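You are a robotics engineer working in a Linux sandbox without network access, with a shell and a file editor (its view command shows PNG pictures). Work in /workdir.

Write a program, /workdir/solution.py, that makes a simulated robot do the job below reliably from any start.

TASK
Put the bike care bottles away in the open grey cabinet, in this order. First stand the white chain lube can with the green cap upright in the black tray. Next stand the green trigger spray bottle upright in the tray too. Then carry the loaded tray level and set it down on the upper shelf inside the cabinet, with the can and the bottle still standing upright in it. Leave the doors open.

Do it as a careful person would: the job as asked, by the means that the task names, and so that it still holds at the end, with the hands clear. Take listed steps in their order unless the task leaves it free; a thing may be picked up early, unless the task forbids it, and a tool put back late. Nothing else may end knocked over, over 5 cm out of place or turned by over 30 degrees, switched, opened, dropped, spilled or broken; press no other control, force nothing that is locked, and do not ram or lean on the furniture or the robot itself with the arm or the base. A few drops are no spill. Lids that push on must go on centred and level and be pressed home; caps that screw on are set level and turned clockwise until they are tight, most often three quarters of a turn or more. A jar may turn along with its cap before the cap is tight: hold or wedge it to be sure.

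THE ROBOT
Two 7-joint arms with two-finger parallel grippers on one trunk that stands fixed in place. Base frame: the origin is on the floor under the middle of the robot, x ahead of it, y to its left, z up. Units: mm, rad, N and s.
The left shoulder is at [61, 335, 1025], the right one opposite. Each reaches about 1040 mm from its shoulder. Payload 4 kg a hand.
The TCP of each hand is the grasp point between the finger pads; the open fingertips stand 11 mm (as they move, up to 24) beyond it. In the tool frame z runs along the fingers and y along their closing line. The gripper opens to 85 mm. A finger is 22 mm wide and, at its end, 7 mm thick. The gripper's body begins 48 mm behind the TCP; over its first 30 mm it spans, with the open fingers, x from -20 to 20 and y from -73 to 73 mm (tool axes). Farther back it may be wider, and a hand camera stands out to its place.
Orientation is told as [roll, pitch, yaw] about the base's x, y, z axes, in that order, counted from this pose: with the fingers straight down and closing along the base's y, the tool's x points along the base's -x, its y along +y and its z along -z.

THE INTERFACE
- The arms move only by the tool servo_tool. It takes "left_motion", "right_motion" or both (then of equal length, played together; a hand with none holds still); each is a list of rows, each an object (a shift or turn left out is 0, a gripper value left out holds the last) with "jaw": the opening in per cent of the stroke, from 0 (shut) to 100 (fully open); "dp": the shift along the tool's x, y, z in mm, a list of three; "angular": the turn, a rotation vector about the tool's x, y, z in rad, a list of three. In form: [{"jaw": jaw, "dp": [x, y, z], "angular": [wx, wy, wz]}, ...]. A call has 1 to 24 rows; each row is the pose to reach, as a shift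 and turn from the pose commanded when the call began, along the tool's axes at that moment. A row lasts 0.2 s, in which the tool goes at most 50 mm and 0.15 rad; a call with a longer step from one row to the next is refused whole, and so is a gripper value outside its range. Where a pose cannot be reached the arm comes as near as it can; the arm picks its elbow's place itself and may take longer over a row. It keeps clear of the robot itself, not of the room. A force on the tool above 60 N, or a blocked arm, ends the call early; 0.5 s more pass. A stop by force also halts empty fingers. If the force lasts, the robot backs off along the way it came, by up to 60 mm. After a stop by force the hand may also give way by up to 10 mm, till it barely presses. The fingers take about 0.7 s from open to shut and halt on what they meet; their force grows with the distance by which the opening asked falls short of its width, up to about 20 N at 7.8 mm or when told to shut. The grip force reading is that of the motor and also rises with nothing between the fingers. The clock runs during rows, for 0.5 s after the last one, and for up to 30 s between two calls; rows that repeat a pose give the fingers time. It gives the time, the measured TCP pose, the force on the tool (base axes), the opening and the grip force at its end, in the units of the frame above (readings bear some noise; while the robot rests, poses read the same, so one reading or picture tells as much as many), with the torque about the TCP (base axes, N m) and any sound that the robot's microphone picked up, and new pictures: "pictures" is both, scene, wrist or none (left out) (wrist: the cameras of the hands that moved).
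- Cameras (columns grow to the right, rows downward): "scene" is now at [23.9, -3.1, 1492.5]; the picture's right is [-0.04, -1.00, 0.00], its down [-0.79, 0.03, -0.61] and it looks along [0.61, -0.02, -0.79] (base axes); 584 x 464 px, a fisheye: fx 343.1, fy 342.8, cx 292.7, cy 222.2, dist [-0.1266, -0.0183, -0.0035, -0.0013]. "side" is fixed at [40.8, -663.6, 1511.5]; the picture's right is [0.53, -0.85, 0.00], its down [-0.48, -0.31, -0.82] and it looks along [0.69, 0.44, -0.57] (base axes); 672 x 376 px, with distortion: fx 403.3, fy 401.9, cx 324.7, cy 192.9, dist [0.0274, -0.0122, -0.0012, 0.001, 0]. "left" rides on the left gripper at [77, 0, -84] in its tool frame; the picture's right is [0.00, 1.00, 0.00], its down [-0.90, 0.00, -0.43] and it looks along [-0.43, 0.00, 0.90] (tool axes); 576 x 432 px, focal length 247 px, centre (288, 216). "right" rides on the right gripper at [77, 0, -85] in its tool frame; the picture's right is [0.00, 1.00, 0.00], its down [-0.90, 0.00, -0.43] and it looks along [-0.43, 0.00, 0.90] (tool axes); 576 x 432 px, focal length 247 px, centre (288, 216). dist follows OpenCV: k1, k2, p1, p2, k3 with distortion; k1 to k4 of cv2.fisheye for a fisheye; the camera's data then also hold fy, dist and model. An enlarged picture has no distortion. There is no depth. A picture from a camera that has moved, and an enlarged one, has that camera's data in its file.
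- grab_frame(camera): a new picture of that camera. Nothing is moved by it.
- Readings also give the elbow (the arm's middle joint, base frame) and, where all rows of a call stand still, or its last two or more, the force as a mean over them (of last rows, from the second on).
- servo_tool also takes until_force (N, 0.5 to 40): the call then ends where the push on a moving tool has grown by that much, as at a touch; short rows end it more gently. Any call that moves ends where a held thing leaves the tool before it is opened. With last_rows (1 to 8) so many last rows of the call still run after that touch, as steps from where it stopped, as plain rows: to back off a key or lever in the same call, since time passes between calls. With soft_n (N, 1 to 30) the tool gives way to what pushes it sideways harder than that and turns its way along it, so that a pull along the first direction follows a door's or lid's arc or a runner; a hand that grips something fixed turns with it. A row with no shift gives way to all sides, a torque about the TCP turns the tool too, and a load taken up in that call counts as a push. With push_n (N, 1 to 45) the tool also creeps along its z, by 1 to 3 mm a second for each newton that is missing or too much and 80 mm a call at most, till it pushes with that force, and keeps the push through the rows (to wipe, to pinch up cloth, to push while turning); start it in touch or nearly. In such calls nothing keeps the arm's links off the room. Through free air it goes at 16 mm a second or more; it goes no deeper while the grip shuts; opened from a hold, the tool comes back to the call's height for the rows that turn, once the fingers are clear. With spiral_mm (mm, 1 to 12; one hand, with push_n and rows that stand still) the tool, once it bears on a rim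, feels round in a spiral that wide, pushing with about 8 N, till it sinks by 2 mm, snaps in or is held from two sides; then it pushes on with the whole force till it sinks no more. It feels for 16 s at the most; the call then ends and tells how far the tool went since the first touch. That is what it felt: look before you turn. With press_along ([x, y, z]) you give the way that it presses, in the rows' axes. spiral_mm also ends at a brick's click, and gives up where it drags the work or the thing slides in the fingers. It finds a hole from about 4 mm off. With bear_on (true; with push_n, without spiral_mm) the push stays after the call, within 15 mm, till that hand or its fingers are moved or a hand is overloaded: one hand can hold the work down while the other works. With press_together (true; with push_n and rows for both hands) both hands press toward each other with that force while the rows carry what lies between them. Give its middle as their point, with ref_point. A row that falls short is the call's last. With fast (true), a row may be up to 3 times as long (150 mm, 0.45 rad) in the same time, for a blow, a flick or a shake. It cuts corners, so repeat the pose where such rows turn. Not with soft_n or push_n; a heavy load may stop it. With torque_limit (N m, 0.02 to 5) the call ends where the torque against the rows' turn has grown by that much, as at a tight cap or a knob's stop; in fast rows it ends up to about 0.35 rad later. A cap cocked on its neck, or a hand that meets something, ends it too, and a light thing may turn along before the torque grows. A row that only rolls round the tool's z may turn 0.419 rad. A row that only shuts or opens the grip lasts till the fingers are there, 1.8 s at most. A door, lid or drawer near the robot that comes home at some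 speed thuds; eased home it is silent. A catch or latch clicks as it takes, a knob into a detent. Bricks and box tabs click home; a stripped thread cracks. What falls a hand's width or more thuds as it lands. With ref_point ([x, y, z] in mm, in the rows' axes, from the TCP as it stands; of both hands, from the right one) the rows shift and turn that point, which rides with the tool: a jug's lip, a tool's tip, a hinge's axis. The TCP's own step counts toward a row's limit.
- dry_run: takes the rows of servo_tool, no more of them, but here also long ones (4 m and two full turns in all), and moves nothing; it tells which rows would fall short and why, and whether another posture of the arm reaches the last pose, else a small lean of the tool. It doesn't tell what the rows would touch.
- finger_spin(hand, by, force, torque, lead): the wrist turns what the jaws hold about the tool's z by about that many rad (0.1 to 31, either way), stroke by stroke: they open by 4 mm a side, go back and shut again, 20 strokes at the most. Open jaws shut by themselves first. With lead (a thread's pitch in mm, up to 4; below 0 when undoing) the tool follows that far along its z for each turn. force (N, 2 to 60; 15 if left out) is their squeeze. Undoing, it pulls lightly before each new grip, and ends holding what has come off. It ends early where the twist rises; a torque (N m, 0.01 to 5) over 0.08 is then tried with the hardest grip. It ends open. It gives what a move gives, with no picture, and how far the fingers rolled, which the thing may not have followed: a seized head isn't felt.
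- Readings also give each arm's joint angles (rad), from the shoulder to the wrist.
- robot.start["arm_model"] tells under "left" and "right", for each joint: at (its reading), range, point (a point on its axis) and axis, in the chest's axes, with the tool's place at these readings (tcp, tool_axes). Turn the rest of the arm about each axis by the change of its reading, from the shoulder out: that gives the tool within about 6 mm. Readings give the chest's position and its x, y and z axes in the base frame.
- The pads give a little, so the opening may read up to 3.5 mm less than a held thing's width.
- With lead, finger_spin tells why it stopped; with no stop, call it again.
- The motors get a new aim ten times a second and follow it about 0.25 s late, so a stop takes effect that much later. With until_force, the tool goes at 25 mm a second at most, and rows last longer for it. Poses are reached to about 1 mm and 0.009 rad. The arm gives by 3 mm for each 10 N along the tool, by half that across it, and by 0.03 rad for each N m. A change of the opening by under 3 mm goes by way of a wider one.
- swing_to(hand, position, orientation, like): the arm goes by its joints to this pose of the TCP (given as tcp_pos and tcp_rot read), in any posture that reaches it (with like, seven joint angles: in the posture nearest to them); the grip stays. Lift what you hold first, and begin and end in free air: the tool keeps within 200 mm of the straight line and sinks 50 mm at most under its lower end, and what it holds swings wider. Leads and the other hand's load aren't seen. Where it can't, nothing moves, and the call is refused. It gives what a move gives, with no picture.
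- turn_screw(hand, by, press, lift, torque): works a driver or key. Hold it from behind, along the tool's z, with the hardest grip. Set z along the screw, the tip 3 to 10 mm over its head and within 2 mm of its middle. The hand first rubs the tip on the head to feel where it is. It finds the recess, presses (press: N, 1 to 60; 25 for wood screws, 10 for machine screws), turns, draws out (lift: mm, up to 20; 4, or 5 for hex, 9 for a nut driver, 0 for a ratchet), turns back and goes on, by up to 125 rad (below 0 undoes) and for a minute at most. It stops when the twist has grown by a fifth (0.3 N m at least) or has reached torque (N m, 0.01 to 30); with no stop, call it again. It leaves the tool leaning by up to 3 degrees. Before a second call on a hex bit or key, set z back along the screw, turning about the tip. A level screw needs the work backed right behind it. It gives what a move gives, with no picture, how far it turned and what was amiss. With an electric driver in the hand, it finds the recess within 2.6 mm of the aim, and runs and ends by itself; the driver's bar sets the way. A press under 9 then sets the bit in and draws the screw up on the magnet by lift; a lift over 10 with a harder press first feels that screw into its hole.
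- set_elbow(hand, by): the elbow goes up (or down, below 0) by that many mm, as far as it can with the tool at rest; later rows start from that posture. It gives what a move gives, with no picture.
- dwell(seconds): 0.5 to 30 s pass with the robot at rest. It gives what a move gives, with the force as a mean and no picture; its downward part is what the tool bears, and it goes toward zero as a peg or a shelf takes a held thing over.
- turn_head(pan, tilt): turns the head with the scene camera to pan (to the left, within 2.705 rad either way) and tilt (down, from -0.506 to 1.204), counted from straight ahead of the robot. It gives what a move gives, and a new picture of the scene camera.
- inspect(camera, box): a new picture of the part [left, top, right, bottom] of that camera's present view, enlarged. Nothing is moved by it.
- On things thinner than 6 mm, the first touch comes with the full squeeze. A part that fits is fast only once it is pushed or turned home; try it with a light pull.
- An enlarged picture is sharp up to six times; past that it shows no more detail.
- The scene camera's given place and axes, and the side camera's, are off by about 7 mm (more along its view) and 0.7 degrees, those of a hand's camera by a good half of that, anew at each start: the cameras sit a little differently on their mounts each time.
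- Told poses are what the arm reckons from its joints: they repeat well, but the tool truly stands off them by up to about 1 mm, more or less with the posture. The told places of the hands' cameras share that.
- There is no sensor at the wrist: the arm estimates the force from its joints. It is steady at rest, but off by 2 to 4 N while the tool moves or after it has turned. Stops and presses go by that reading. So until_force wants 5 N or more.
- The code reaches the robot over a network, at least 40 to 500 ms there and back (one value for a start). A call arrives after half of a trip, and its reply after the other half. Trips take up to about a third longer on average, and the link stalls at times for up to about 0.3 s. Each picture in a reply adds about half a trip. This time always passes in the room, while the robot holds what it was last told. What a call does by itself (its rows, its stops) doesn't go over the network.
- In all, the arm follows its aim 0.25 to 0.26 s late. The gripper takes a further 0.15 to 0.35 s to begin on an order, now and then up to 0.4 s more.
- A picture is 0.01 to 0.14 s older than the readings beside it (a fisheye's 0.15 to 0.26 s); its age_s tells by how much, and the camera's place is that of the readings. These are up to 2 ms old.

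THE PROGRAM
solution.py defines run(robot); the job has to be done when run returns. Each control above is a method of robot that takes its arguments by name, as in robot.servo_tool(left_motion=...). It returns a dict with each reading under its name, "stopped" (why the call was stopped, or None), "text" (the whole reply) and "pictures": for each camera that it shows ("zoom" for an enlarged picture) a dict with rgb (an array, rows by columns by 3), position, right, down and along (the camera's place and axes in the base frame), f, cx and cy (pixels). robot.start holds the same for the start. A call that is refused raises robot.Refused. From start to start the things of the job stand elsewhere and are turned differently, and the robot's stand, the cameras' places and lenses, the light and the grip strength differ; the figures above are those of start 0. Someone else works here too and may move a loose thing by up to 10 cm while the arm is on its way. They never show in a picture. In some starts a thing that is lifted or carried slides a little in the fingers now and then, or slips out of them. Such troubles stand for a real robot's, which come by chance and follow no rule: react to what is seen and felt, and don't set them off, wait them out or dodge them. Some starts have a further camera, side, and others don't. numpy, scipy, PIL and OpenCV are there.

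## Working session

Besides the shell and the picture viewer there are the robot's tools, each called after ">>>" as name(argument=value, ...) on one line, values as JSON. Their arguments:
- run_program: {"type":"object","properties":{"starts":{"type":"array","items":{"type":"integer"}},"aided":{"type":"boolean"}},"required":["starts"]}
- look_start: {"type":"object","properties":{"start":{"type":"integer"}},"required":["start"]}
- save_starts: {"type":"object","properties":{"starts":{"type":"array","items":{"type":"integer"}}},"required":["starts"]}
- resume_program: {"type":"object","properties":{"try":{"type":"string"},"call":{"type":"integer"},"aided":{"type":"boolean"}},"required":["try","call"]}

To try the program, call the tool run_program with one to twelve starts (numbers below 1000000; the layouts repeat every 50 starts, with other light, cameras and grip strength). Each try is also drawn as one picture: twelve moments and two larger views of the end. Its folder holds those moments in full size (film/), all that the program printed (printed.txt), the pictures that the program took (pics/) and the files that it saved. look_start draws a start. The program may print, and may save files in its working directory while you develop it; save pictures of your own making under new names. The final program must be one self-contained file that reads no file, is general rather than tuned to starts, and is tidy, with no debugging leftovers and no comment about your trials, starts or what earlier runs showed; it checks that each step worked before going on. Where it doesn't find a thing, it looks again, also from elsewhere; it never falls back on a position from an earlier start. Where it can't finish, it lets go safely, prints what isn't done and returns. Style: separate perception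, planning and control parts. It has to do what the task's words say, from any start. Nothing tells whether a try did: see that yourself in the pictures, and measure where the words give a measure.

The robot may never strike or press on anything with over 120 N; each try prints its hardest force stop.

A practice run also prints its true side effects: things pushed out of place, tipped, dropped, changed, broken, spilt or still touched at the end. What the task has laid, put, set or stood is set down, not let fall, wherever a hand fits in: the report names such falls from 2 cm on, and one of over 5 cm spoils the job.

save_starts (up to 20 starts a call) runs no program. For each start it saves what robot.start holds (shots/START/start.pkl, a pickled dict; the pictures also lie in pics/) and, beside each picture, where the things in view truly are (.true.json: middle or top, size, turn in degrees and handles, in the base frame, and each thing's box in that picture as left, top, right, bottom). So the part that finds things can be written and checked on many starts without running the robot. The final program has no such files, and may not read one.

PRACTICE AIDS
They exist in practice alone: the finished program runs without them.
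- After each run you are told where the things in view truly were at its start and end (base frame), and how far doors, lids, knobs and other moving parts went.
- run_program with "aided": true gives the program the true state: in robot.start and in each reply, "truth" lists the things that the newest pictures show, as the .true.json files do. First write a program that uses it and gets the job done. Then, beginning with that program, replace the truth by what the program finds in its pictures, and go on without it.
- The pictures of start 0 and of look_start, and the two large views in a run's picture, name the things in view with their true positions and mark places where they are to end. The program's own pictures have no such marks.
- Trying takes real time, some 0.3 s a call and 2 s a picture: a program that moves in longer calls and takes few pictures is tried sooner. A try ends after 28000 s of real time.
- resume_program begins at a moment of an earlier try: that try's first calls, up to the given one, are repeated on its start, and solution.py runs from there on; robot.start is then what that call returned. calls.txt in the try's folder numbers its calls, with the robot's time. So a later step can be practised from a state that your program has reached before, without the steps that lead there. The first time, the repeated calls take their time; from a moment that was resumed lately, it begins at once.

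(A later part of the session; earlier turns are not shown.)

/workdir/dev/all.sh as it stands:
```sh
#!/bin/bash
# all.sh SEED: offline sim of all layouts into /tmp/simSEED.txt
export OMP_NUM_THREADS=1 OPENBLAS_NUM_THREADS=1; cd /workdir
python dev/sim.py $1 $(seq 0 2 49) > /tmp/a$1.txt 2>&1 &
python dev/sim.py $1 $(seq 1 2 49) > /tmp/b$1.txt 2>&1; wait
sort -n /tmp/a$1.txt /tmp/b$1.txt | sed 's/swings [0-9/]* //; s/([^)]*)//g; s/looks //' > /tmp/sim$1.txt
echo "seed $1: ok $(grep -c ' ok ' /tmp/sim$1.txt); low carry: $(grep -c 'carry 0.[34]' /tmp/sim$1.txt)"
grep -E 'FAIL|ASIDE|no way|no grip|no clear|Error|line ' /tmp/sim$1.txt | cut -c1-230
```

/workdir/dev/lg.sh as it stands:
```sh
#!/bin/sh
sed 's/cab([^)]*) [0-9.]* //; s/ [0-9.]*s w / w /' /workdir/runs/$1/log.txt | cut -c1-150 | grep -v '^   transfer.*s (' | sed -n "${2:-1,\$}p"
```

>>> run_program(starts=[135,116,137,114,113,111])

```text
start 135: the program ran to its end; ended at 293 s after 234 calls; force stops 0; side effects: none; picture: runs/033_start135/film.png
truly, at the start (base frame, mm): chain lube can middle [598.0, 168.0, 981.0], turned -66.0 degrees; gear tray top [827.0, -252.0, 903.0], turned -6.0 degrees; bike cleaner bottle middle [635.0, -370.0, 1012.0], turned 163.0 degrees; gear tray middle [827.0, -252.0, 917.0], turned -6.0 degrees; top garage cabinet shelf top [777.0, -170.0, 482.0], turned -90.0 degrees; grease remover jug middle [790.0, 500.0, 1094.0], turned -90.0 degrees; lid middle [790.0, 500.0, 1220.0], turned -90.0 degrees; bike cleaner bottle trigger middle [664.0, -378.0, 1080.0], turned to -0.0 degrees (shut 0.0, open 20.0); top tool cabinet drawer middle [661.0, 700.0, 872.0], slid to 0.0 (shut 0.0, open 375.0); second tool cabinet drawer middle [661.0, 700.0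, 779.0], slid to 0.0 (shut 0.0, open 375.0); lid middle [598.0, 168.0, 1053.0], turned -66.0 degrees; microfibre cloth middle [760.0, 829.0, 963.0], its own corners [[929.0, 994.0, 963.0], [605.0, 996.0, 964.0], [597.0, 673.0, 963.0], [920.0, 671.0, 965.0]], 100% lying open
truly, at the end (base frame, mm): chain lube can middle [718.0, -210.0, 567.0], turned -51.0 degrees; gear tray top [672.0, -210.0, 485.0], turned 91.0 degrees; bike cleaner bottle middle [643.0, -211.0, 598.0], turned -180.0 degrees; gear tray middle [672.0, -210.0, 499.0], turned 91.0 degrees; top garage cabinet shelf top [777.0, -170.0, 482.0], turned -90.0 degrees; bike cleaner bottle trigger middle [674.0, -211.0, 666.0], turned to -0.0 degrees (shut 0.0, open 20.0); lid middle [718.0, -210.0, 639.0], turned -51.0 degrees; funnel middle [767.0, -57.0, 544.0], turned -96.0 degrees; masking tape middle [828.0, -274.0, 494.0], turned -87.0 degrees; right garage cabinet door middle [369.0, -556.0, 470.0], turned to 105.0 degrees (shut 0.0, open 105.0); left garage cabinet door middle [369.0, 215.0, 470.0], turned to 105.0 degrees (shut 0.0, open 105.0)
truly, parts that move: bike cleaner bottle trigger turns from 0 (shut) to 20 (open) degrees: -0 at the start, -0 to -0 on the way, -0 at the end; top tool cabinet drawer slides from 0 (shut) to 375 (open) mm: 0 at the start, 0 to 0 on the way, 0 at the end; second tool cabinet drawer slides from 0 (shut) to 375 (open) mm: 0 at the start, 0 to 0 on the way, 0 at the end; left garage cabinet door turns from 0 (shut) to 105 (open) degrees: 105 at the start, 105 to 105 on the way, 105 at the end; right garage cabinet door turns from 0 (shut) to 105 (open) degrees: 105 at the start, 105 to 105 on the way, 105 at the end
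   slid can 5 look 20
   slid tray 4 look 44
The loaded tray stands on the upper shelf.

start 116: the program ran to its end; ended at 359 s after 313 calls; force stops 0; side effects: none; picture: runs/033_start116/film.png
truly, at the start (base frame, mm): chain lube can middle [607.0, 141.0, 981.0], turned 137.0 degrees; gear tray top [688.0, -65.0, 903.0], turned 37.0 degrees; bike cleaner bottle middle [850.0, -446.0, 1012.0], turned -29.0 degrees; gear tray middle [688.0, -65.0, 917.0], turned 37.0 degrees; top garage cabinet shelf top [777.0, -170.0, 482.0], turned -90.0 degrees; lid middle [607.0, 141.0, 1053.0], turned 137.0 degrees; top tool cabinet drawer middle [661.0, 700.0, 872.0], slid to 0.0 (shut 0.0, open 375.0); grease remover jug middle [790.0, 500.0, 1094.0], turned -90.0 degrees
truly, at the end (base frame, mm): chain lube can middle [720.0, -60.0, 567.0], turned 136.0 degrees; gear tray top [674.0, -60.0, 485.0], turned 90.0 degrees; bike cleaner bottle middle [629.0, -63.0, 598.0], turned 1.0 degrees; gear tray middle [674.0, -60.0, 499.0], turned 90.0 degrees; top garage cabinet shelf top [777.0, -170.0, 482.0], turned -90.0 degrees; bike cleaner bottle trigger middle [598.0, -64.0, 666.0], turned to -0.0 degrees (shut 0.0, open 20.0); lid middle [720.0, -60.0, 639.0], turned 136.0 degrees; masking tape middle [826.0, -274.0, 494.0], turned -88.0 degrees; left garage cabinet door middle [369.0, 215.0, 470.0], turned to 105.0 degrees (shut 0.0, open 105.0); funnel middle [836.0, -2.0, 544.0], turned -96.0 degrees
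truly, parts that move: top tool cabinet drawer slides from 0 (shut) to 375 (open) mm: 0 at the start, 0 to 0 on the way, 0 at the end; bike cleaner bottle trigger turns from 0 (shut) to 20 (open) degrees: -0 at the start, -0 to -0 on the way, -0 at the end; second tool cabinet drawer slides from 0 (shut) to 375 (open) mm: 0 at the start, 0 to 0 on the way, 0 at the end; left garage cabinet door turns from 0 (shut) to 105 (open) degrees: 105 at the start, 105 to 105 on the way, 105 at the end
   slid tray 8 look 9
   slid tray 7 look 10
Setback: a move ended early (stopped in row 13 (right hand): the held thing left the tool; the commanded pose is now the measured one).
   slid bottle 38 look 30
Setback: the bottle is no longer where it was.
Setback: the bottle is no longer where it was.
   slid tray 4 look 62
The loaded tray stands on the upper shelf.

start 137: the program ran to its end; ended at 417 s after 339 calls; force stops 0; side effects: none; picture: runs/033_start137/film.png
truly, at the start (base frame, mm): chain lube can middle [778.0, 127.0, 981.0], turned 116.0 degrees; gear tray top [816.0, -71.0, 903.0], turned 97.0 degrees; bike cleaner bottle middle [774.0, -425.0, 1012.0], turned 157.0 degrees; gear tray middle [816.0, -71.0, 917.0], turned 97.0 degrees; top garage cabinet shelf top [777.0, -120.0, 482.0], turned -90.0 degrees; lid middle [790.0, 550.0, 1220.0], turned -90.0 degrees
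truly, at the end (base frame, mm): chain lube can middle [722.0, -173.0, 567.0], turned 117.0 degrees; gear tray top [673.0, -174.0, 485.0], turned 90.0 degrees; bike cleaner bottle middle [647.0, -172.0, 598.0], turned -172.0 degrees; gear tray middle [673.0, -174.0, 499.0], turned 90.0 degrees; top garage cabinet shelf top [777.0, -120.0, 482.0], turned -90.0 degrees; bike cleaner bottle trigger middle [677.0, -168.0, 666.0], turned to -0.0 degrees (shut 0.0, open 20.0); lid middle [722.0, -173.0, 639.0], turned 117.0 degrees; funnel middle [765.0, -7.0, 544.0], turned -96.0 degrees; masking tape middle [828.0, -224.0, 494.0], turned -87.0 degrees; right garage cabinet door middle [369.0, -506.0, 470.0], turned to 105.0 degrees (shut 0.0, open 105.0); left garage cabinet door middle [369.0, 265.0, 470.0], turned to 105.0 degrees (shut 0.0, open 105.0)
truly, parts that move: bike cleaner bottle trigger turns from 0 (shut) to 20 (open) degrees: -0 at the start, -0 to -0 on the way, -0 at the end; right garage cabinet door turns from 0 (shut) to 105 (open) degrees: 105 at the start, 105 to 105 on the way, 105 at the end; top tool cabinet drawer slides from 0 (shut) to 375 (open) mm: 0 at the start, 0 to 0 on the way, 0 at the end; left garage cabinet door turns from 0 (shut) to 105 (open) degrees: 105 at the start, 105 to 105 on the way, 105 at the end
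   slid tray 14 look 9
Setback: the tray is slipping out of the fingers.
   slid tray 15 look 19
Setback: a swing went astray (None).
   slid bottle 20 look 39
The bottle slid in the fingers; gripping it again.
   slid bottle 21 look 44
Setback: the bottle is slipping out of the fingers.
   slid tray 9 look 68
The loaded tray stands on the upper shelf.

start 114: the program ran to its end; ended at 369 s after 264 calls; force stops 0; side effects: none; picture: runs/033_start114/film.png
truly, at the start (base frame, mm): chain lube can middle [660.0, 69.0, 981.0], turned 68.0 degrees; gear tray top [874.0, -111.0, 903.0], turned -163.0 degrees; bike cleaner bottle middle [689.0, -415.0, 1012.0], turned -26.0 degrees; gear tray middle [874.0, -111.0, 917.0], turned -163.0 degrees; top garage cabinet shelf top [777.0, -120.0, 482.0], turned -90.0 degrees; bike cleaner bottle trigger middle [661.0, -401.0, 1080.0], turned to -0.0 degrees (shut 0.0, open 20.0); grease remover jug middle [790.0, 550.0, 1094.0], turned -90.0 degrees; lid middle [790.0, 550.0, 1220.0], turned -90.0 degrees; top tool cabinet drawer middle [662.0, 750.0, 872.0], slid to 0.0 (shut 0.0, open 375.0); lid middle [660.0, 69.0, 1053.0], turned 68.0 degrees; second tool cabinet drawer middle [662.0, 750.0, 779.0], slid to 0.0 (shut 0.0, open 375.0); microfibre cloth middle [760.0, 879.0, 963.0], its own corners [[929.0, 1044.0, 963.0], [605.0, 1046.0, 964.0], [597.0, 723.0, 963.0], [920.0, 721.0, 965.0]], 100% lying open
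truly, at the end (base frame, mm): chain lube can middle [719.0, -26.0, 567.0], turned 83.0 degrees; gear tray top [674.0, -25.0, 485.0], turned 91.0 degrees; bike cleaner bottle middle [628.0, -24.0, 598.0], turned 0.0 degrees; gear tray middle [674.0, -25.0, 499.0], turned 91.0 degrees; top garage cabinet shelf top [777.0, -120.0, 482.0], turned -90.0 degrees; bike cleaner bottle trigger middle [597.0, -24.0, 666.0], turned to -0.0 degrees (shut 0.0, open 20.0); lid middle [719.0, -26.0, 639.0], turned 83.0 degrees; masking tape middle [826.0, -224.0, 494.0], turned -88.0 degrees; left garage cabinet door middle [369.0, 265.0, 470.0], turned to 105.0 degrees (shut 0.0, open 105.0); funnel middle [913.0, -7.0, 544.0], turned -96.0 degrees; right garage cabinet door middle [369.0, -506.0, 470.0], turned to 105.0 degrees (shut 0.0, open 105.0)
truly, parts that move: bike cleaner bottle trigger turns from 0 (shut) to 20 (open) degrees: -0 at the start, -0 to -0 on the way, -0 at the end; top tool cabinet drawer slides from 0 (shut) to 375 (open) mm: 0 at the start, 0 to 0 on the way, 0 at the end; second tool cabinet drawer slides from 0 (shut) to 375 (open) mm: 0 at the start, 0 to 0 on the way, 0 at the end; left garage cabinet door turns from 0 (shut) to 105 (open) degrees: 105 at the start, 105 to 105 on the way, 105 at the end; right garage cabinet door turns from 0 (shut) to 105 (open) degrees: 105 at the start, 105 to 105 on the way, 105 at the end
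Setback: the tray is no longer where it was.
   slid tray -6 look 51
The loaded tray stands on the upper shelf.

start 113: the program ran to its end; ended at 310 s after 255 calls; force stops 0; side effects: none; picture: runs/033_start113/film.png
truly, at the start (base frame, mm): chain lube can middle [847.0, 205.0, 981.0], turned -64.0 degrees; gear tray top [700.0, -215.0, 903.0], turned 180.0 degrees; bike cleaner bottle middle [861.0, -205.0, 1012.0], turned 17.0 degrees; gear tray middle [700.0, -215.0, 917.0], turned 180.0 degrees; top garage cabinet shelf top [777.0, -120.0, 482.0], turned -90.0 degrees; grease remover jug middle [790.0, 550.0, 1094.0], turned -90.0 degrees; lid middle [790.0, 550.0, 1220.0], turned -90.0 degrees; top tool cabinet drawer middle [662.0, 750.0, 872.0], slid to 0.0 (shut 0.0, open 375.0); second tool cabinet drawer middle [662.0, 750.0, 779.0], slid to 0.0 (shut 0.0, open 375.0); microfibre cloth middle [760.0, 879.0, 963.0], its own corners [[929.0, 1044.0, 963.0], [605.0, 1046.0, 964.0], [597.0, 723.0, 963.0], [920.0, 721.0, 965.0]], 100% lying open
truly, at the end (base frame, mm): chain lube can middle [719.0, 8.0, 567.0], turned -60.0 degrees; gear tray top [673.0, 8.0, 485.0], turned -88.0 degrees; bike cleaner bottle middle [630.0, 4.0, 598.0], turned 3.0 degrees; gear tray middle [673.0, 8.0, 499.0], turned -88.0 degrees; top garage cabinet shelf top [777.0, -120.0, 482.0], turned -90.0 degrees; bike cleaner bottle trigger middle [599.0, 3.0, 666.0], turned to -0.0 degrees (shut 0.0, open 20.0); lid middle [719.0, 8.0, 639.0], turned -60.0 degrees; left garage cabinet door middle [369.0, 265.0, 470.0], turned to 105.0 degrees (shut 0.0, open 105.0); masking tape middle [826.0, -224.0, 494.0], turned -88.0 degrees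; funnel middle [836.0, 58.0, 544.0], turned -96.0 degrees; right garage cabinet door middle [369.0, -506.0, 470.0], turned to 105.0 degrees (shut 0.0, open 105.0)
truly, parts that move: top tool cabinet drawer slides from 0 (shut) to 375 (open) mm: 0 at the start, 0 to 0 on the way, 0 at the end; second tool cabinet drawer slides from 0 (shut) to 375 (open) mm: 0 at the start, 0 to 0 on the way, 0 at the end; bike cleaner bottle trigger turns from 0 (shut) to 20 (open) degrees: -0 at the start, -0 to -0 on the way, -0 at the end; left garage cabinet door turns from 0 (shut) to 105 (open) degrees: 105 at the start, 105 to 105 on the way, 105 at the end; right garage cabinet door turns from 0 (shut) to 105 (open) degrees: 105 at the start, 105 to 105 on the way, 105 at the end
Setback: the tray is no longer where it was.
   slid tray 6 look 51
The loaded tray stands on the upper shelf.

start 111: the program ran to its end; ended at 265 s after 211 calls; force stops 0; side effects: none; picture: runs/033_start111/film.png
truly, at the start (base frame, mm): chain lube can middle [866.0, 76.0, 981.0], turned 117.0 degrees; gear tray top [791.0, -203.0, 903.0], turned 173.0 degrees; bike cleaner bottle middle [627.0, -330.0, 1012.0], turned -95.0 degrees; gear tray middle [791.0, -203.0, 917.0], turned 173.0 degrees; top garage cabinet shelf top [777.0, -120.0, 482.0], turned -90.0 degrees; grease remover jug middle [790.0, 550.0, 1094.0], turned -90.0 degrees; lid middle [790.0, 550.0, 1220.0], turned -90.0 degrees; bike cleaner bottle trigger middle [629.0, -299.0, 1080.0], turned to -0.0 degrees (shut 0.0, open 20.0); top tool cabinet drawer middle [662.0, 750.0, 872.0], slid to 0.0 (shut 0.0, open 375.0); second tool cabinet drawer middle [662.0, 750.0, 779.0], slid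 to 0.0 (shut 0.0, open 375.0)
truly, at the end (base frame, mm): chain lube can middle [721.0, -83.0, 567.0], turned 120.0 degrees; gear tray top [672.0, -83.0, 485.0], turned -88.0 degrees; bike cleaner bottle middle [646.0, -86.0, 598.0], turned -180.0 degrees; gear tray middle [672.0, -83.0, 499.0], turned -88.0 degrees; top garage cabinet shelf top [777.0, -120.0, 482.0], turned -90.0 degrees; bike cleaner bottle trigger middle [677.0, -86.0, 666.0], turned to -0.0 degrees (shut 0.0, open 20.0); lid middle [721.0, -83.0, 639.0], turned 120.0 degrees; funnel middle [836.0, -55.0, 544.0], turned -96.0 degrees; masking tape middle [826.0, -224.0, 494.0], turned -88.0 degrees; left garage cabinet door middle [369.0, 265.0, 470.0], turned to 105.0 degrees (shut 0.0, open 105.0); right garage cabinet door middle [369.0, -506.0, 470.0], turned to 105.0 degrees (shut 0.0, open 105.0)
truly, parts that move: bike cleaner bottle trigger turns from 0 (shut) to 20 (open) degrees: -0 at the start, -0 to -0 on the way, -0 at the end; top tool cabinet drawer slides from 0 (shut) to 375 (open) mm: 0 at the start, 0 to 0 on the way, 0 at the end; second tool cabinet drawer slides from 0 (shut) to 375 (open) mm: 0 at the start, 0 to 0 on the way, 0 at the end; left garage cabinet door turns from 0 (shut) to 105 (open) degrees: 105 at the start, 105 to 105 on the way, 105 at the end; right garage cabinet door turns from 0 (shut) to 105 (open) degrees: 105 at the start, 105 to 105 on the way, 105 at the end
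The loaded tray stands on the upper shelf.
```

```bash
cd /workdir; dev/lg.sh 033_start116 | sed -n '/take bottle/,/carry_tray/p' | sed 's/ t0)/)/g' | cut -c1-125 | head -50
```

```text
> take bottle
 26 t138 w 85 85 tra(106 61 900 0) 0.95 can(153 61 904 0) 0.95 bot(320 -281 901 150) 0.89
 27 t140 w 85 85 tra(106 60 900 0) 0.95 can(153 61 904 0) 0.95 bot(320 -281 901 150) 0.85
 28 t145 w 85 67 tra(106 60 900 1) 0.95 can(153 61 904 0) 0.95 bot*(323 -281 920 156) 0.85
 29 t148 w 85 67 tra(106 60 900 1) 0.91 can(153 61 904 0) 0.95 bot*(250 -187 920 164) 0.82
   stopped servo_tool stopped in row 13 (right hand): the held thing left the tool; the commanded pose is now the measured on
!! Setback: a move ended early (stopped in row 13 (right hand): the held thing left the tool; the commanded pose is now the m
> let_go
 30 t152 w 85 47 tra(106 60 900 1) 0.94 can(153 61 904 0) 0.94 bot*(189 -99 901 -179 t2) 0.80
!!    slid bottle 38 look 30
 31 t154 w 85 85 tra(106 60 900 0) 0.93 can(153 61 904 0) 0.94 bot(194 -96 900 -179) 0.83
> survey
 32 t164 w 85 85 tra(106 60 900 1) 0.93 can(153 60 904 0) 0.93 bot(194 -95 900 -179) 0.87
> move bottle
 33 t169 w 85 85 tra(106 60 900 0) 0.95 can(153 61 904 0) 0.92 bot(194 -95 900 -179) 0.86
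 34 t171 w 85 85 tra(106 60 900 1) 0.95 can(153 60 904 0) 0.92 bot(193 -95 900 -179) 0.87
 35 t173 w 85 85 tra(107 60 900 1) 0.85 can(153 60 904 0) 0.92 bot(194 -95 900 -179) 0.89
> take bottle
 36 t176 w 85 85 tra(107 60 900 1) 0.91 can(153 61 904 0) 0.92 bot(194 -95 900 -179) 0.88
 37 t179 w 85 85 tra(107 60 900 1) 0.94 can(153 60 904 0) 0.93 bot(194 -96 900 -179) 0.85
 38 t182 w 85 68 tra(107 60 900 1) 0.95 can(154 61 904 0) 0.93 bot*(196 -93 921 -175) 0.85
 39 t187 w 85 66 tra(106 60 900 0) 0.93 can(153 60 904 0) 0.93 bot*(85 -77 947 -174 t1) 0.87
 40 t190 w 85 66 tra(107 60 900 0) 0.91 can(153 60 904 0) 0.95 bot*(27 -20 949 -178) 0.86
 41 t194 w 85 66 tra(107 61 900 1) 0.90 can(153 61 904 0) 0.95 bot*(70 59 948 -180) 0.80
 42 t201 w 85 66 tra(107 61 900 0) 0.87 can(153 61 904 0) 0.95 bot*(70 59 905 -179) 0.86
> release
> survey
 43 t214 w 85 85 tra(106 60 900 1) 0.82 can(153 60 904 0) 0.94 bot(69 59 904 -178) 0.74
> carry_tray
```

```bash
cd /workdir; ls; wc -l src/*; dev/lg.sh 033_start116 | sed -n '/carry_tray/,$p' | head -80
```

```text
build.sh
dev
mk.sh
mkr.sh
mont.py
pics
runs
shots
solution.py
src
start0
summ.py
v
  342 src/a_head.py
  450 src/b_sight.py
  574 src/c_plan.py
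  108 src/d_control.py
  375 src/e_job.py
 1849 total
> carry_tray
   carry 10.8s ('0.76', '(146 35 482 -10 t0)')
 44 t234 w 26 85 tra(107 59 900 0 t0) 0.76 can(153 61 904 0 t0) 0.88 bot(69 59 904 3 t0) 0.74
!! Setback: the bottle is no longer where it was.
 45 t234 w 26 85 tra(106 59 900 0 t0) 0.76 can(153 61 904 0 t0) 0.89 bot(68 59 904 3 t0) 0.74
> survey
 46 t243 w 85 85 tra(106 60 900 0 t0) 0.84 can(153 61 904 0 t0) 0.94 bot(69 59 904 2 t0) 0.70
> carry_tray
   carry 9.4s ('0.76', '(146 35 482 -10 t0)')
 47 t261 w 26 85 tra(107 60 900 0 t0) 0.81 can(152 60 904 0 t0) 0.94 bot(68 59 904 2 t0) 0.73
 48 t264 w 26 85 tra(107 60 900 0 t0) 0.78 can(152 61 904 0 t0) 0.93 bot(68 59 904 2 t0) 0.77
 49 t266 w 26 85 tra(106 60 900 0 t0) 0.76 can(152 61 904 0 t0) 0.91 bot(68 59 904 3 t0) 0.76
 50 t271 w 26 26 tra(107 61 900 0 t0) 0.82 can(152 61 904 0 t0) 0.93 bot(68 60 904 -178 t0) 0.83
!! Setback: the bottle is no longer where it was.
 51 t271 w 26 26 tra(107 60 900 1 t0) 0.82 can(152 61 904 0 t0) 0.93 bot(68 60 904 -178 t0) 0.83
> survey
 52 t293 w 85 85 tra(106 60 900 1 t0) 0.97 can(152 61 904 0 t0) 0.94 bot(69 59 904 -178 t0) 0.83
> carry_tray
   carry 8.3s ('0.66', '(133 110 482 -0 t0)')
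 53 t310 w 26 85 tra(106 60 900 0 t0) 0.95 can(152 61 904 0 t0) 0.86 bot(70 59 904 -178 t0) 0.77
 54 t313 w 26 85 tra(107 61 900 1 t0) 0.93 can(152 61 904 0 t0) 0.86 bot(69 59 904 -178 t0) 0.76
 55 t315 w 26 85 tra(106 61 900 0 t0) 0.89 can(152 61 904 0 t0) 0.88 bot(69 59 904 -178 t0) 0.77
 56 t322 w 26 26 tra(107 61 900 1 t0) 0.84 can(152 61 904 0 t0) 0.92 bot(69 60 904 -178 t0) 0.79
 57 t323 w 26 26 tra(107 61 900 0 t0) 0.81 can(152 61 904 0 t0) 0.91 bot(69 60 904 -178 t0) 0.78
 58 t325 w 26 26 tra(106 61 900 1 t0) 0.78 can(152 61 904 0 t0) 0.92 bot(69 60 904 -178 t0) 0.82
> take tray
 59 t328 w 26 26 tra(106 60 900 0 t0) 0.87 can(152 61 904 0 t0) 0.88 bot(69 60 904 -178 t0) 0.83
 60 t330 w 26 26 tra(106 61 900 0 t0) 0.85 can(153 61 904 0 t0) 0.85 bot(69 60 904 -178 t0) 0.81
 61 t333 w 5 8 tra*(103 60 915 -1 t1) 0.86 can*(149 59 919 -1 t1) 0.84 bot*(66 59 919 -179 t1) 0.79
> bear
 62 t338 w 5 7 tra*(-155 196 879 31 t0) 0.61 can*(-112 222 883 31 t0) 0.85 bot*(-184 177 884 -147 t0) 0.69
!!    slid tray 4 look 62
 63 t342 w 5 8 tra*(-103 171 586 20 t1) 0.51 can*(-55 188 590 20 t1) 0.70 bot*(-134 157 590 -158 t1) 0.65
> release
 64 t354 w 26 27 tra(135 109 482 -0 t0) 0.50 can(182 109 486 0 t0) 0.62 bot(99 107 486 -179 t0) 0.62
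> withdraw
 65 t359 w 26 27 tra(133 109 482 -0 t0) 0.64 can(182 109 486 0 t0) 0.61 bot(99 106 486 -179 t0) 0.70
!! The loaded tray stands on the upper shelf.
```

```bash
cd /workdir; cat src/e_job*
```

```text
# ======================================================================================
# The job
# ======================================================================================

MAX_STEPS, MAX_TRIES = 24, 6
TOUCH_FORCE, LOADED_TOUCH_FORCE = 6.0, 12.0
EMPTY_WIDTH = 1.2
HELD_WIDTH = {"can": (58, 71), "bottle": (42, 76), "tray": (EMPTY_WIDTH, 15)}
HIGHEST_HOLD = {"can": 112.0, "bottle": 91.0, "tray": 43.0}     # the TCP's height on a thing that has slid


def shifted(before, after):
    distance, spin = gap(before, after)
    return distance > 14 or spin > 12 * DEG


class Job:
    """Looks, takes the next step that is due, and looks again, until all is done."""

    def __init__(self, robot):
        self.driver = Driver(robot)
        self.sight = Sight(self.driver)
        self.things = self.sight.things
        self.place = None               # where the tray is to be loaded
        self.parked = set()
        self.held, self.holds = None, {}        # the thing in hand, and each holding tool's pose in its frame
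        self.ajar = {}                  # the openings that the hands had before they gripped it
        self.picks, self.failed = [], []

    def planner(self):
        return Planner(self.driver.arms, {side: self.driver.joints(side) for side in SIDES},
                       {side: self.driver.opening(side) for side in SIDES},
                       dict(self.things), self.sight.clutter, self.failed)

    # ---- how things stand

    def there(self, *names):
        return all(name in self.things and not self.sight.misses(name) for name in names)

    def in_tray(self, name):
        """Whether a thing stands upright on the tray's floor."""
        if not self.there(name, "tray"):
            return False
        local = inverse(self.things["tray"]) @ self.things[name]
        return tilt_of(local) < 9 * DEG and (np.abs(origin(local) - [0, 0, TRAY_FLOOR]) < [66, 54, 12]).all()

    def seated(self, name):
        """Whether it also leaves room there for the other thing and for the hands."""
        local = inverse(self.things["tray"]) @ self.things[name]
        x, y, _ = origin(local)
        if name == "can":
            return self.in_tray(name) and x > CAN_SEAT - 9 and abs(y) < 20
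        return self.in_tray(name) and x < -20 and abs(y) < 7.5 and abs(wrapped(yaw_of(local), np.pi)) < 20 * DEG

    def tray_in_place(self):
        if self.place is None:
            return False
        step = inverse(self.place) @ self.things["tray"]
        return length(origin(step)) < 14 and abs(wrapped(yaw_of(step), np.pi)) < 6 * DEG

    def shelved(self):
        if "tray" not in self.things:
            return False
        local = inverse(self.things["cabinet"]) @ self.things["tray"]
        x, y, z = origin(local)
        return x - tray_extent(yaw_of(local)) > SHELF_FRONT - 16 and abs(y) < SHELF_HALF and abs(z - SHELF_Z) < 15

    def undone(self):
        steps = [(self.in_tray("can"), "the can is not seen standing in the tray"),
                 (self.in_tray("bottle"), "the bottle is not seen standing in the tray"),
                 (self.shelved() and self.there("tray"), "the tray is not seen on the shelf")]
        return [words for done, words in steps if not done]

    # ---- the steps

    def do(self):
        self.sight.find_cabinet()
        self.sight.look()
        for _ in range(MAX_STEPS):
            self.picks = []
            try:
                self.survey()
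                self.next_step()
            except Setback as setback:
                print(f"Setback: {setback}.")
                self.failed.append(self.picks)
                if self.held:
                    self.let_go()
                self.sight.look()
            if "tray" in self.things and ground_under(self.things["tray"]) == SHELF_Z:
                return self.withdraw()
        raise Failure("too many steps went wrong")

    def next_step(self):
        loaded = [name for name in LOAD if self.in_tray(name)]
        if loaded and self.place is None:
            return self.set_aside(loaded[-1])
        if not loaded and not self.tray_in_place():
            self.place = self.planner().loading_place()
            if self.place is None:
                raise Failure("there is no place at which the tray can be loaded")
            if not self.tray_in_place():
                return self.move("tray", lambda: either_way(self.place))
        for name in LOAD:
            if not self.seated(name):
                return self.move(name, lambda: self.planner().seats(name))
        self.carry_tray()

    def give_up_place(self, reason):
        """Have the tray emptied and loaded somewhere else."""
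        self.place = None
        raise Setback(reason)

    def survey(self):
        """Take the hands out of the way and find every thing, from other places if need be."""
        for attempt in range(3):
            for side in SIDES:
                self.park(side, elsewhere=attempt > 0)
            self.sight.look()
            unseen = [name for name in WEIGHT if not self.sight.sees(name)]
            if not unseen:
                if abs(yaw_of(inverse(self.things["cabinet"]) @ self.things["tray"])) > np.pi / 2:
                    self.things["tray"] = self.things["tray"] @ turn("z", np.pi)
                return self.sight.find_clutter()
            self.parked.clear()
        raise Failure(f"the {' and the '.join(unseen)} cannot be found standing on the cabinet")

    def park(self, side, elsewhere):
        if side in self.parked:
            return
        self.step_back(side)
        self.set_opening(side, STROKE)
        way = self.planner().way_to_lookout(side, elsewhere)
        if way is None:
            raise Setback(f"the {side} hand has no clear way back")
        self.driver.swing(side, way)
        self.parked.add(side)

    def step_back(self, side):
        clear = self.planner().retreat(side)
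        if clear is not None and gap(self.driver.pose(side), clear)[0] > 10:
            self.driver.glide({side: [clear]}, STEADY)

    def set_opening(self, side, opening):
        if abs(self.driver.opening(side) - opening) > 1.5:
            self.driver.set_jaws({side: opening})

    def travel(self, pick, opening):
        """Swing a hand to its pick's standoff, watching the things on the way."""
        side, before = pick.side, {name: self.things[name] for name in WEIGHT}
        self.picks.append(pick)
        self.parked.discard(side)
        self.set_opening(side, opening)
        way = self.planner().transit(side, pick.joints)
        if way is None:
            raise Setback(f"the {side} hand has no clear way there")
        for leg in self.planner().legs(side, way):
            self.driver.swing(side, leg)
            self.watch(before)

    def watch(self, before):
        """Look again, and break off if one of these things has left the pose that it had."""
        self.sight.look()
        for name in self.moved(before):
            raise Setback(f"the {name} is no longer where it was")

    def moved(self, before):
        return [name for name, pose in before.items() if shifted(pose, self.things[name]) or not self.there(name)]

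    # ---- holding things

    def grip(self, name, sides):
        self.ajar = {side: self.driver.opening(side) for side in sides}
        self.driver.set_jaws(dict.fromkeys(sides, 0.0))
        if not self.gripping(name, sides):
            self.open_hands()
            raise Setback(f"the fingers missed the {name}")
        self.held = name
        self.holds = {side: inverse(self.things[name]) @ self.driver.pose(side) for side in sides}

    def open_hands(self):
        self.driver.set_jaws(self.ajar)
        self.held, self.holds = None, {}

    def gripping(self, name, sides):
        """Whether the fingers are as far apart as in a good grip."""
        narrowest, widest = HELD_WIDTH[name]
        return all(narrowest < self.driver.opening(side) < widest for side in sides)

    def laden(self):
        """The holding hands that still have something between their fingers."""
        return [side for side in self.holds if self.driver.opening(side) > EMPTY_WIDTH]

    def aloft(self):
        """The things that move with the hands."""
        return ["tray", *LOAD] if len(self.holds) == 2 else [self.held]

    def stands(self):
        """Whether the held thing is upright on the top, on the shelf or on the tray's floor."""
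        pose = self.things[self.held]
        height = pose[2, 3] - self.sight.resting(self.held, pose)[2, 3]
        return height < 7 and tilt_of(pose) < 8 * DEG and self.planner().firm_under(self.held, pose)

    def convey(self, poses, pace, until_force=None, sides=None):
        """Take the held thing through these poses. Tells whether a touch stopped it."""
        holds = {side: self.holds[side] for side in sides or self.holds}
        try:
            return self.driver.glide({side: poses @ hold for side, hold in holds.items()}, pace, until_force)
        finally:
            seeming = [self.driver.pose(side) @ inverse(hold) for side, hold in holds.items()]
            step = between(seeming[0], seeming[-1], 0.5) @ inverse(self.things[self.held])
            self.things.update({name: step @ self.things[name] for name in self.aloft()})

    def check_hold(self):
        """See how the held thing sits in the fingers now. Returns how far it has slid down since the last check."""
        expected = {name: self.things[name] for name in self.aloft()}
        self.sight.look(self.aloft())
        if not any(map(self.there, self.aloft())):
            self.things.update(expected)
            raise Setback(f"the {self.held} is not seen in the hand")
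        self.holds = {side: inverse(self.things[self.held]) @ self.driver.pose(side) for side in self.holds}
        return expected[self.held][2, 3] - self.things[self.held][2, 3]

    def touch_down(self):
        """Lower the hands that still hold the thing till it bears. Tells whether they may be opened."""
        pose, sides = self.things[self.held], self.laden()
        lowest = at_height(pose, min(pose[2, 3], ground_under(pose)) - 14)
        force = LOADED_TOUCH_FORCE if len(self.holds) == 2 else TOUCH_FORCE
        return not sides or self.convey(lowest[None], CREEP, force, sides)

    def take(self, name, picks, grips, lift):
        """Close in on a thing, grip it and lift it a little, once more if it slides in the fingers."""
        sides, tools = [pick.side for pick in picks], {pick.side: self.things[name] @ pick.grip for pick in picks}
        self.driver.glide({side: backed(tool, grips.standoff * np.array([1, 0.5])) for side, tool in tools.items()},
                          GENTLE)
        self.watch({name: self.things[name]})
        for _ in range(MAX_TRIES):
            self.driver.glide({pick.side: [from_parts(origin(self.things[name] @ pick.grip), tools[pick.side][:3, :3])]
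                               for pick in picks}, GENTLE)
            self.watch({name: self.things[name]})
            self.grip(name, sides)
            self.convey(raised(self.things[name], lift)[None], GENTLE)
            if self.check_hold() < (5 if name == "tray" else 9) and self.gripping(name, sides):
                return
            print(f"The {name} slid in the fingers; gripping it again.")
            self.let_go()
            self.sight.look()
        raise Setback(f"the {name} keeps sliding in the fingers")

    def release(self, grips):
        sides = list(self.holds)
        self.open_hands()
        self.driver.glide({side: [backed(self.driver.pose(side), grips.standoff)] for side in sides}, GENTLE)

    def let_go(self):
        """Stand whatever is still in the fingers on the nearest free spot, and open the hands."""
        for _ in range(MAX_TRIES):
            with contextlib.suppress(Setback):
                self.check_hold()
            if self.stands() or not self.laden():
                return self.open_hands()
            with contextlib.suppress(Setback):
                if len(self.holds) == 1:
                    self.convey(self.planner().spot_nearby(self.held)[None], GENTLE)
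                if self.planner().firm_under(self.held, self.things[self.held]):
                    self.touch_down()
        raise Failure(f"the {self.held} cannot be set down")

    # ---- one thing in one hand

    def move(self, name, goals):
        """Stand a thing at one of the poses that goals() gives, or else on a spot from which that can be done."""
        plan = self.planner().transfer(name, goals())
        if plan:
            self.pick_and_place(name, plan[0], goals)
        else:
            self.set_aside(name, goals())

    def set_aside(self, name, goals=None):
        plan = self.planner().stopover(name, goals)
        if not plan:
            self.give_up_place(f"no grip is found by which to move the {name}")
        self.pick_and_place(name, plan[0], lambda: plan[1].poses[-1:])

    def pick_and_place(self, name, pick, goals):
        grips = GRIPS[name]
        self.travel(pick, grips.opening)
        self.take(name, [pick], grips, LIFT[name])
        for _ in range(MAX_TRIES):
            if self.bring(name, pick.side, goals()):
                self.touch_down()
                self.check_hold()
                if self.stands():
                    return self.release(grips)
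        raise Setback(f"the {name} does not come to stand")

    def bring(self, name, side, goals):
        """Take the held thing toward a goal, checking the hold on the way. Tells whether it is above one."""
        route = self.planner().onward(side, name, self.holds[side], goals)
        if not route:
            raise Setback(f"there is no way on with the {name}")
        distance, spin = gap(self.things[name], route.poses[-2])
        if distance < 2.5 and spin < 2.5 * DEG:
            return True
        before = {other: self.things[other] for other in WEIGHT if other != name}
        for stretch in self.planner().stretches(name, route.poses[1:-1]):
            self.convey(stretch, GENTLE)
            self.check_hold()
            if origin(self.holds[side])[2] > HIGHEST_HOLD[name] or not self.gripping(name, [side]):
                if length((origin(self.things[name]) - origin(route.poses[-1]))[:2]) < 8:
                    return True
                raise Setback(f"the {name} is slipping out of the fingers")
            if self.moved(before):
                break
        return False

    # ---- the loaded tray in both hands

    def carry_tray(self):
        carry = self.planner().carry()
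        if not carry:
            self.give_up_place("no way is found for the tray")
        for pick in carry.picks.values():
            self.travel(pick, TRAY_OPENING)
        grips, way = carry_grips("left", 0.0), sampled(carry.route.poses[1:-1], 15.0)
        for _ in range(MAX_TRIES):
            self.take("tray", list(carry.picks.values()), grips, CARRY_LIFT)
            self.bear(way)
            if not self.touch_down():
                raise Setback("the tray does not come to bear")
            self.release(grips)
            self.sight.look()
            if self.shelved():
                return
            if ground_under(self.things["tray"]) == TOP_Z or not all(map(self.in_tray, LOAD)):
                break
        raise Setback("the tray had to be set down on the way")

    def bear(self, way):
        """Take the tray along the rest of its way, levelling it anew after each stretch.

        If that goes wrong, it is brought to where there is firm ground under it.
        """
        def reached():
            return gap(self.things["tray"], way)[0].argmin()

        try:
            rest = way[min(reached() + 2, len(way) - 1):]
            *stretches, last = np.array_split(rest, len(rest) // 22 + 1)
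            for stretch in stretches:
                self.convey(stretch, STEADY)
                self.check_hold()
            self.convey(last, STEADY)
        except Setback as setback:
            print(f"The carry is broken off: {setback}.")
            firm, here = np.flatnonzero(self.planner().firm_under("tray", way)), reached()
            if here not in firm:
                ahead = not self.gripping("tray", SIDES) and firm[np.abs(firm - here).argmin()] > here
                self.convey(way[here:] if ahead else way[here::-1], STEADY)

    def withdraw(self):
        """Take both hands away from the tray, and see that all stands as it should."""
        for side in SIDES:
            self.step_back(side)
        self.sight.look()


def run(robot):
    job = Job(robot)
    try:
        job.do()
    except (Failure, Setback) as reason:
        print(f"Stopping: {reason}.")
    undone = job.undone()
    print(f"Not done: {'; '.join(undone)}." if undone else "The loaded tray stands on the upper shelf.")
```

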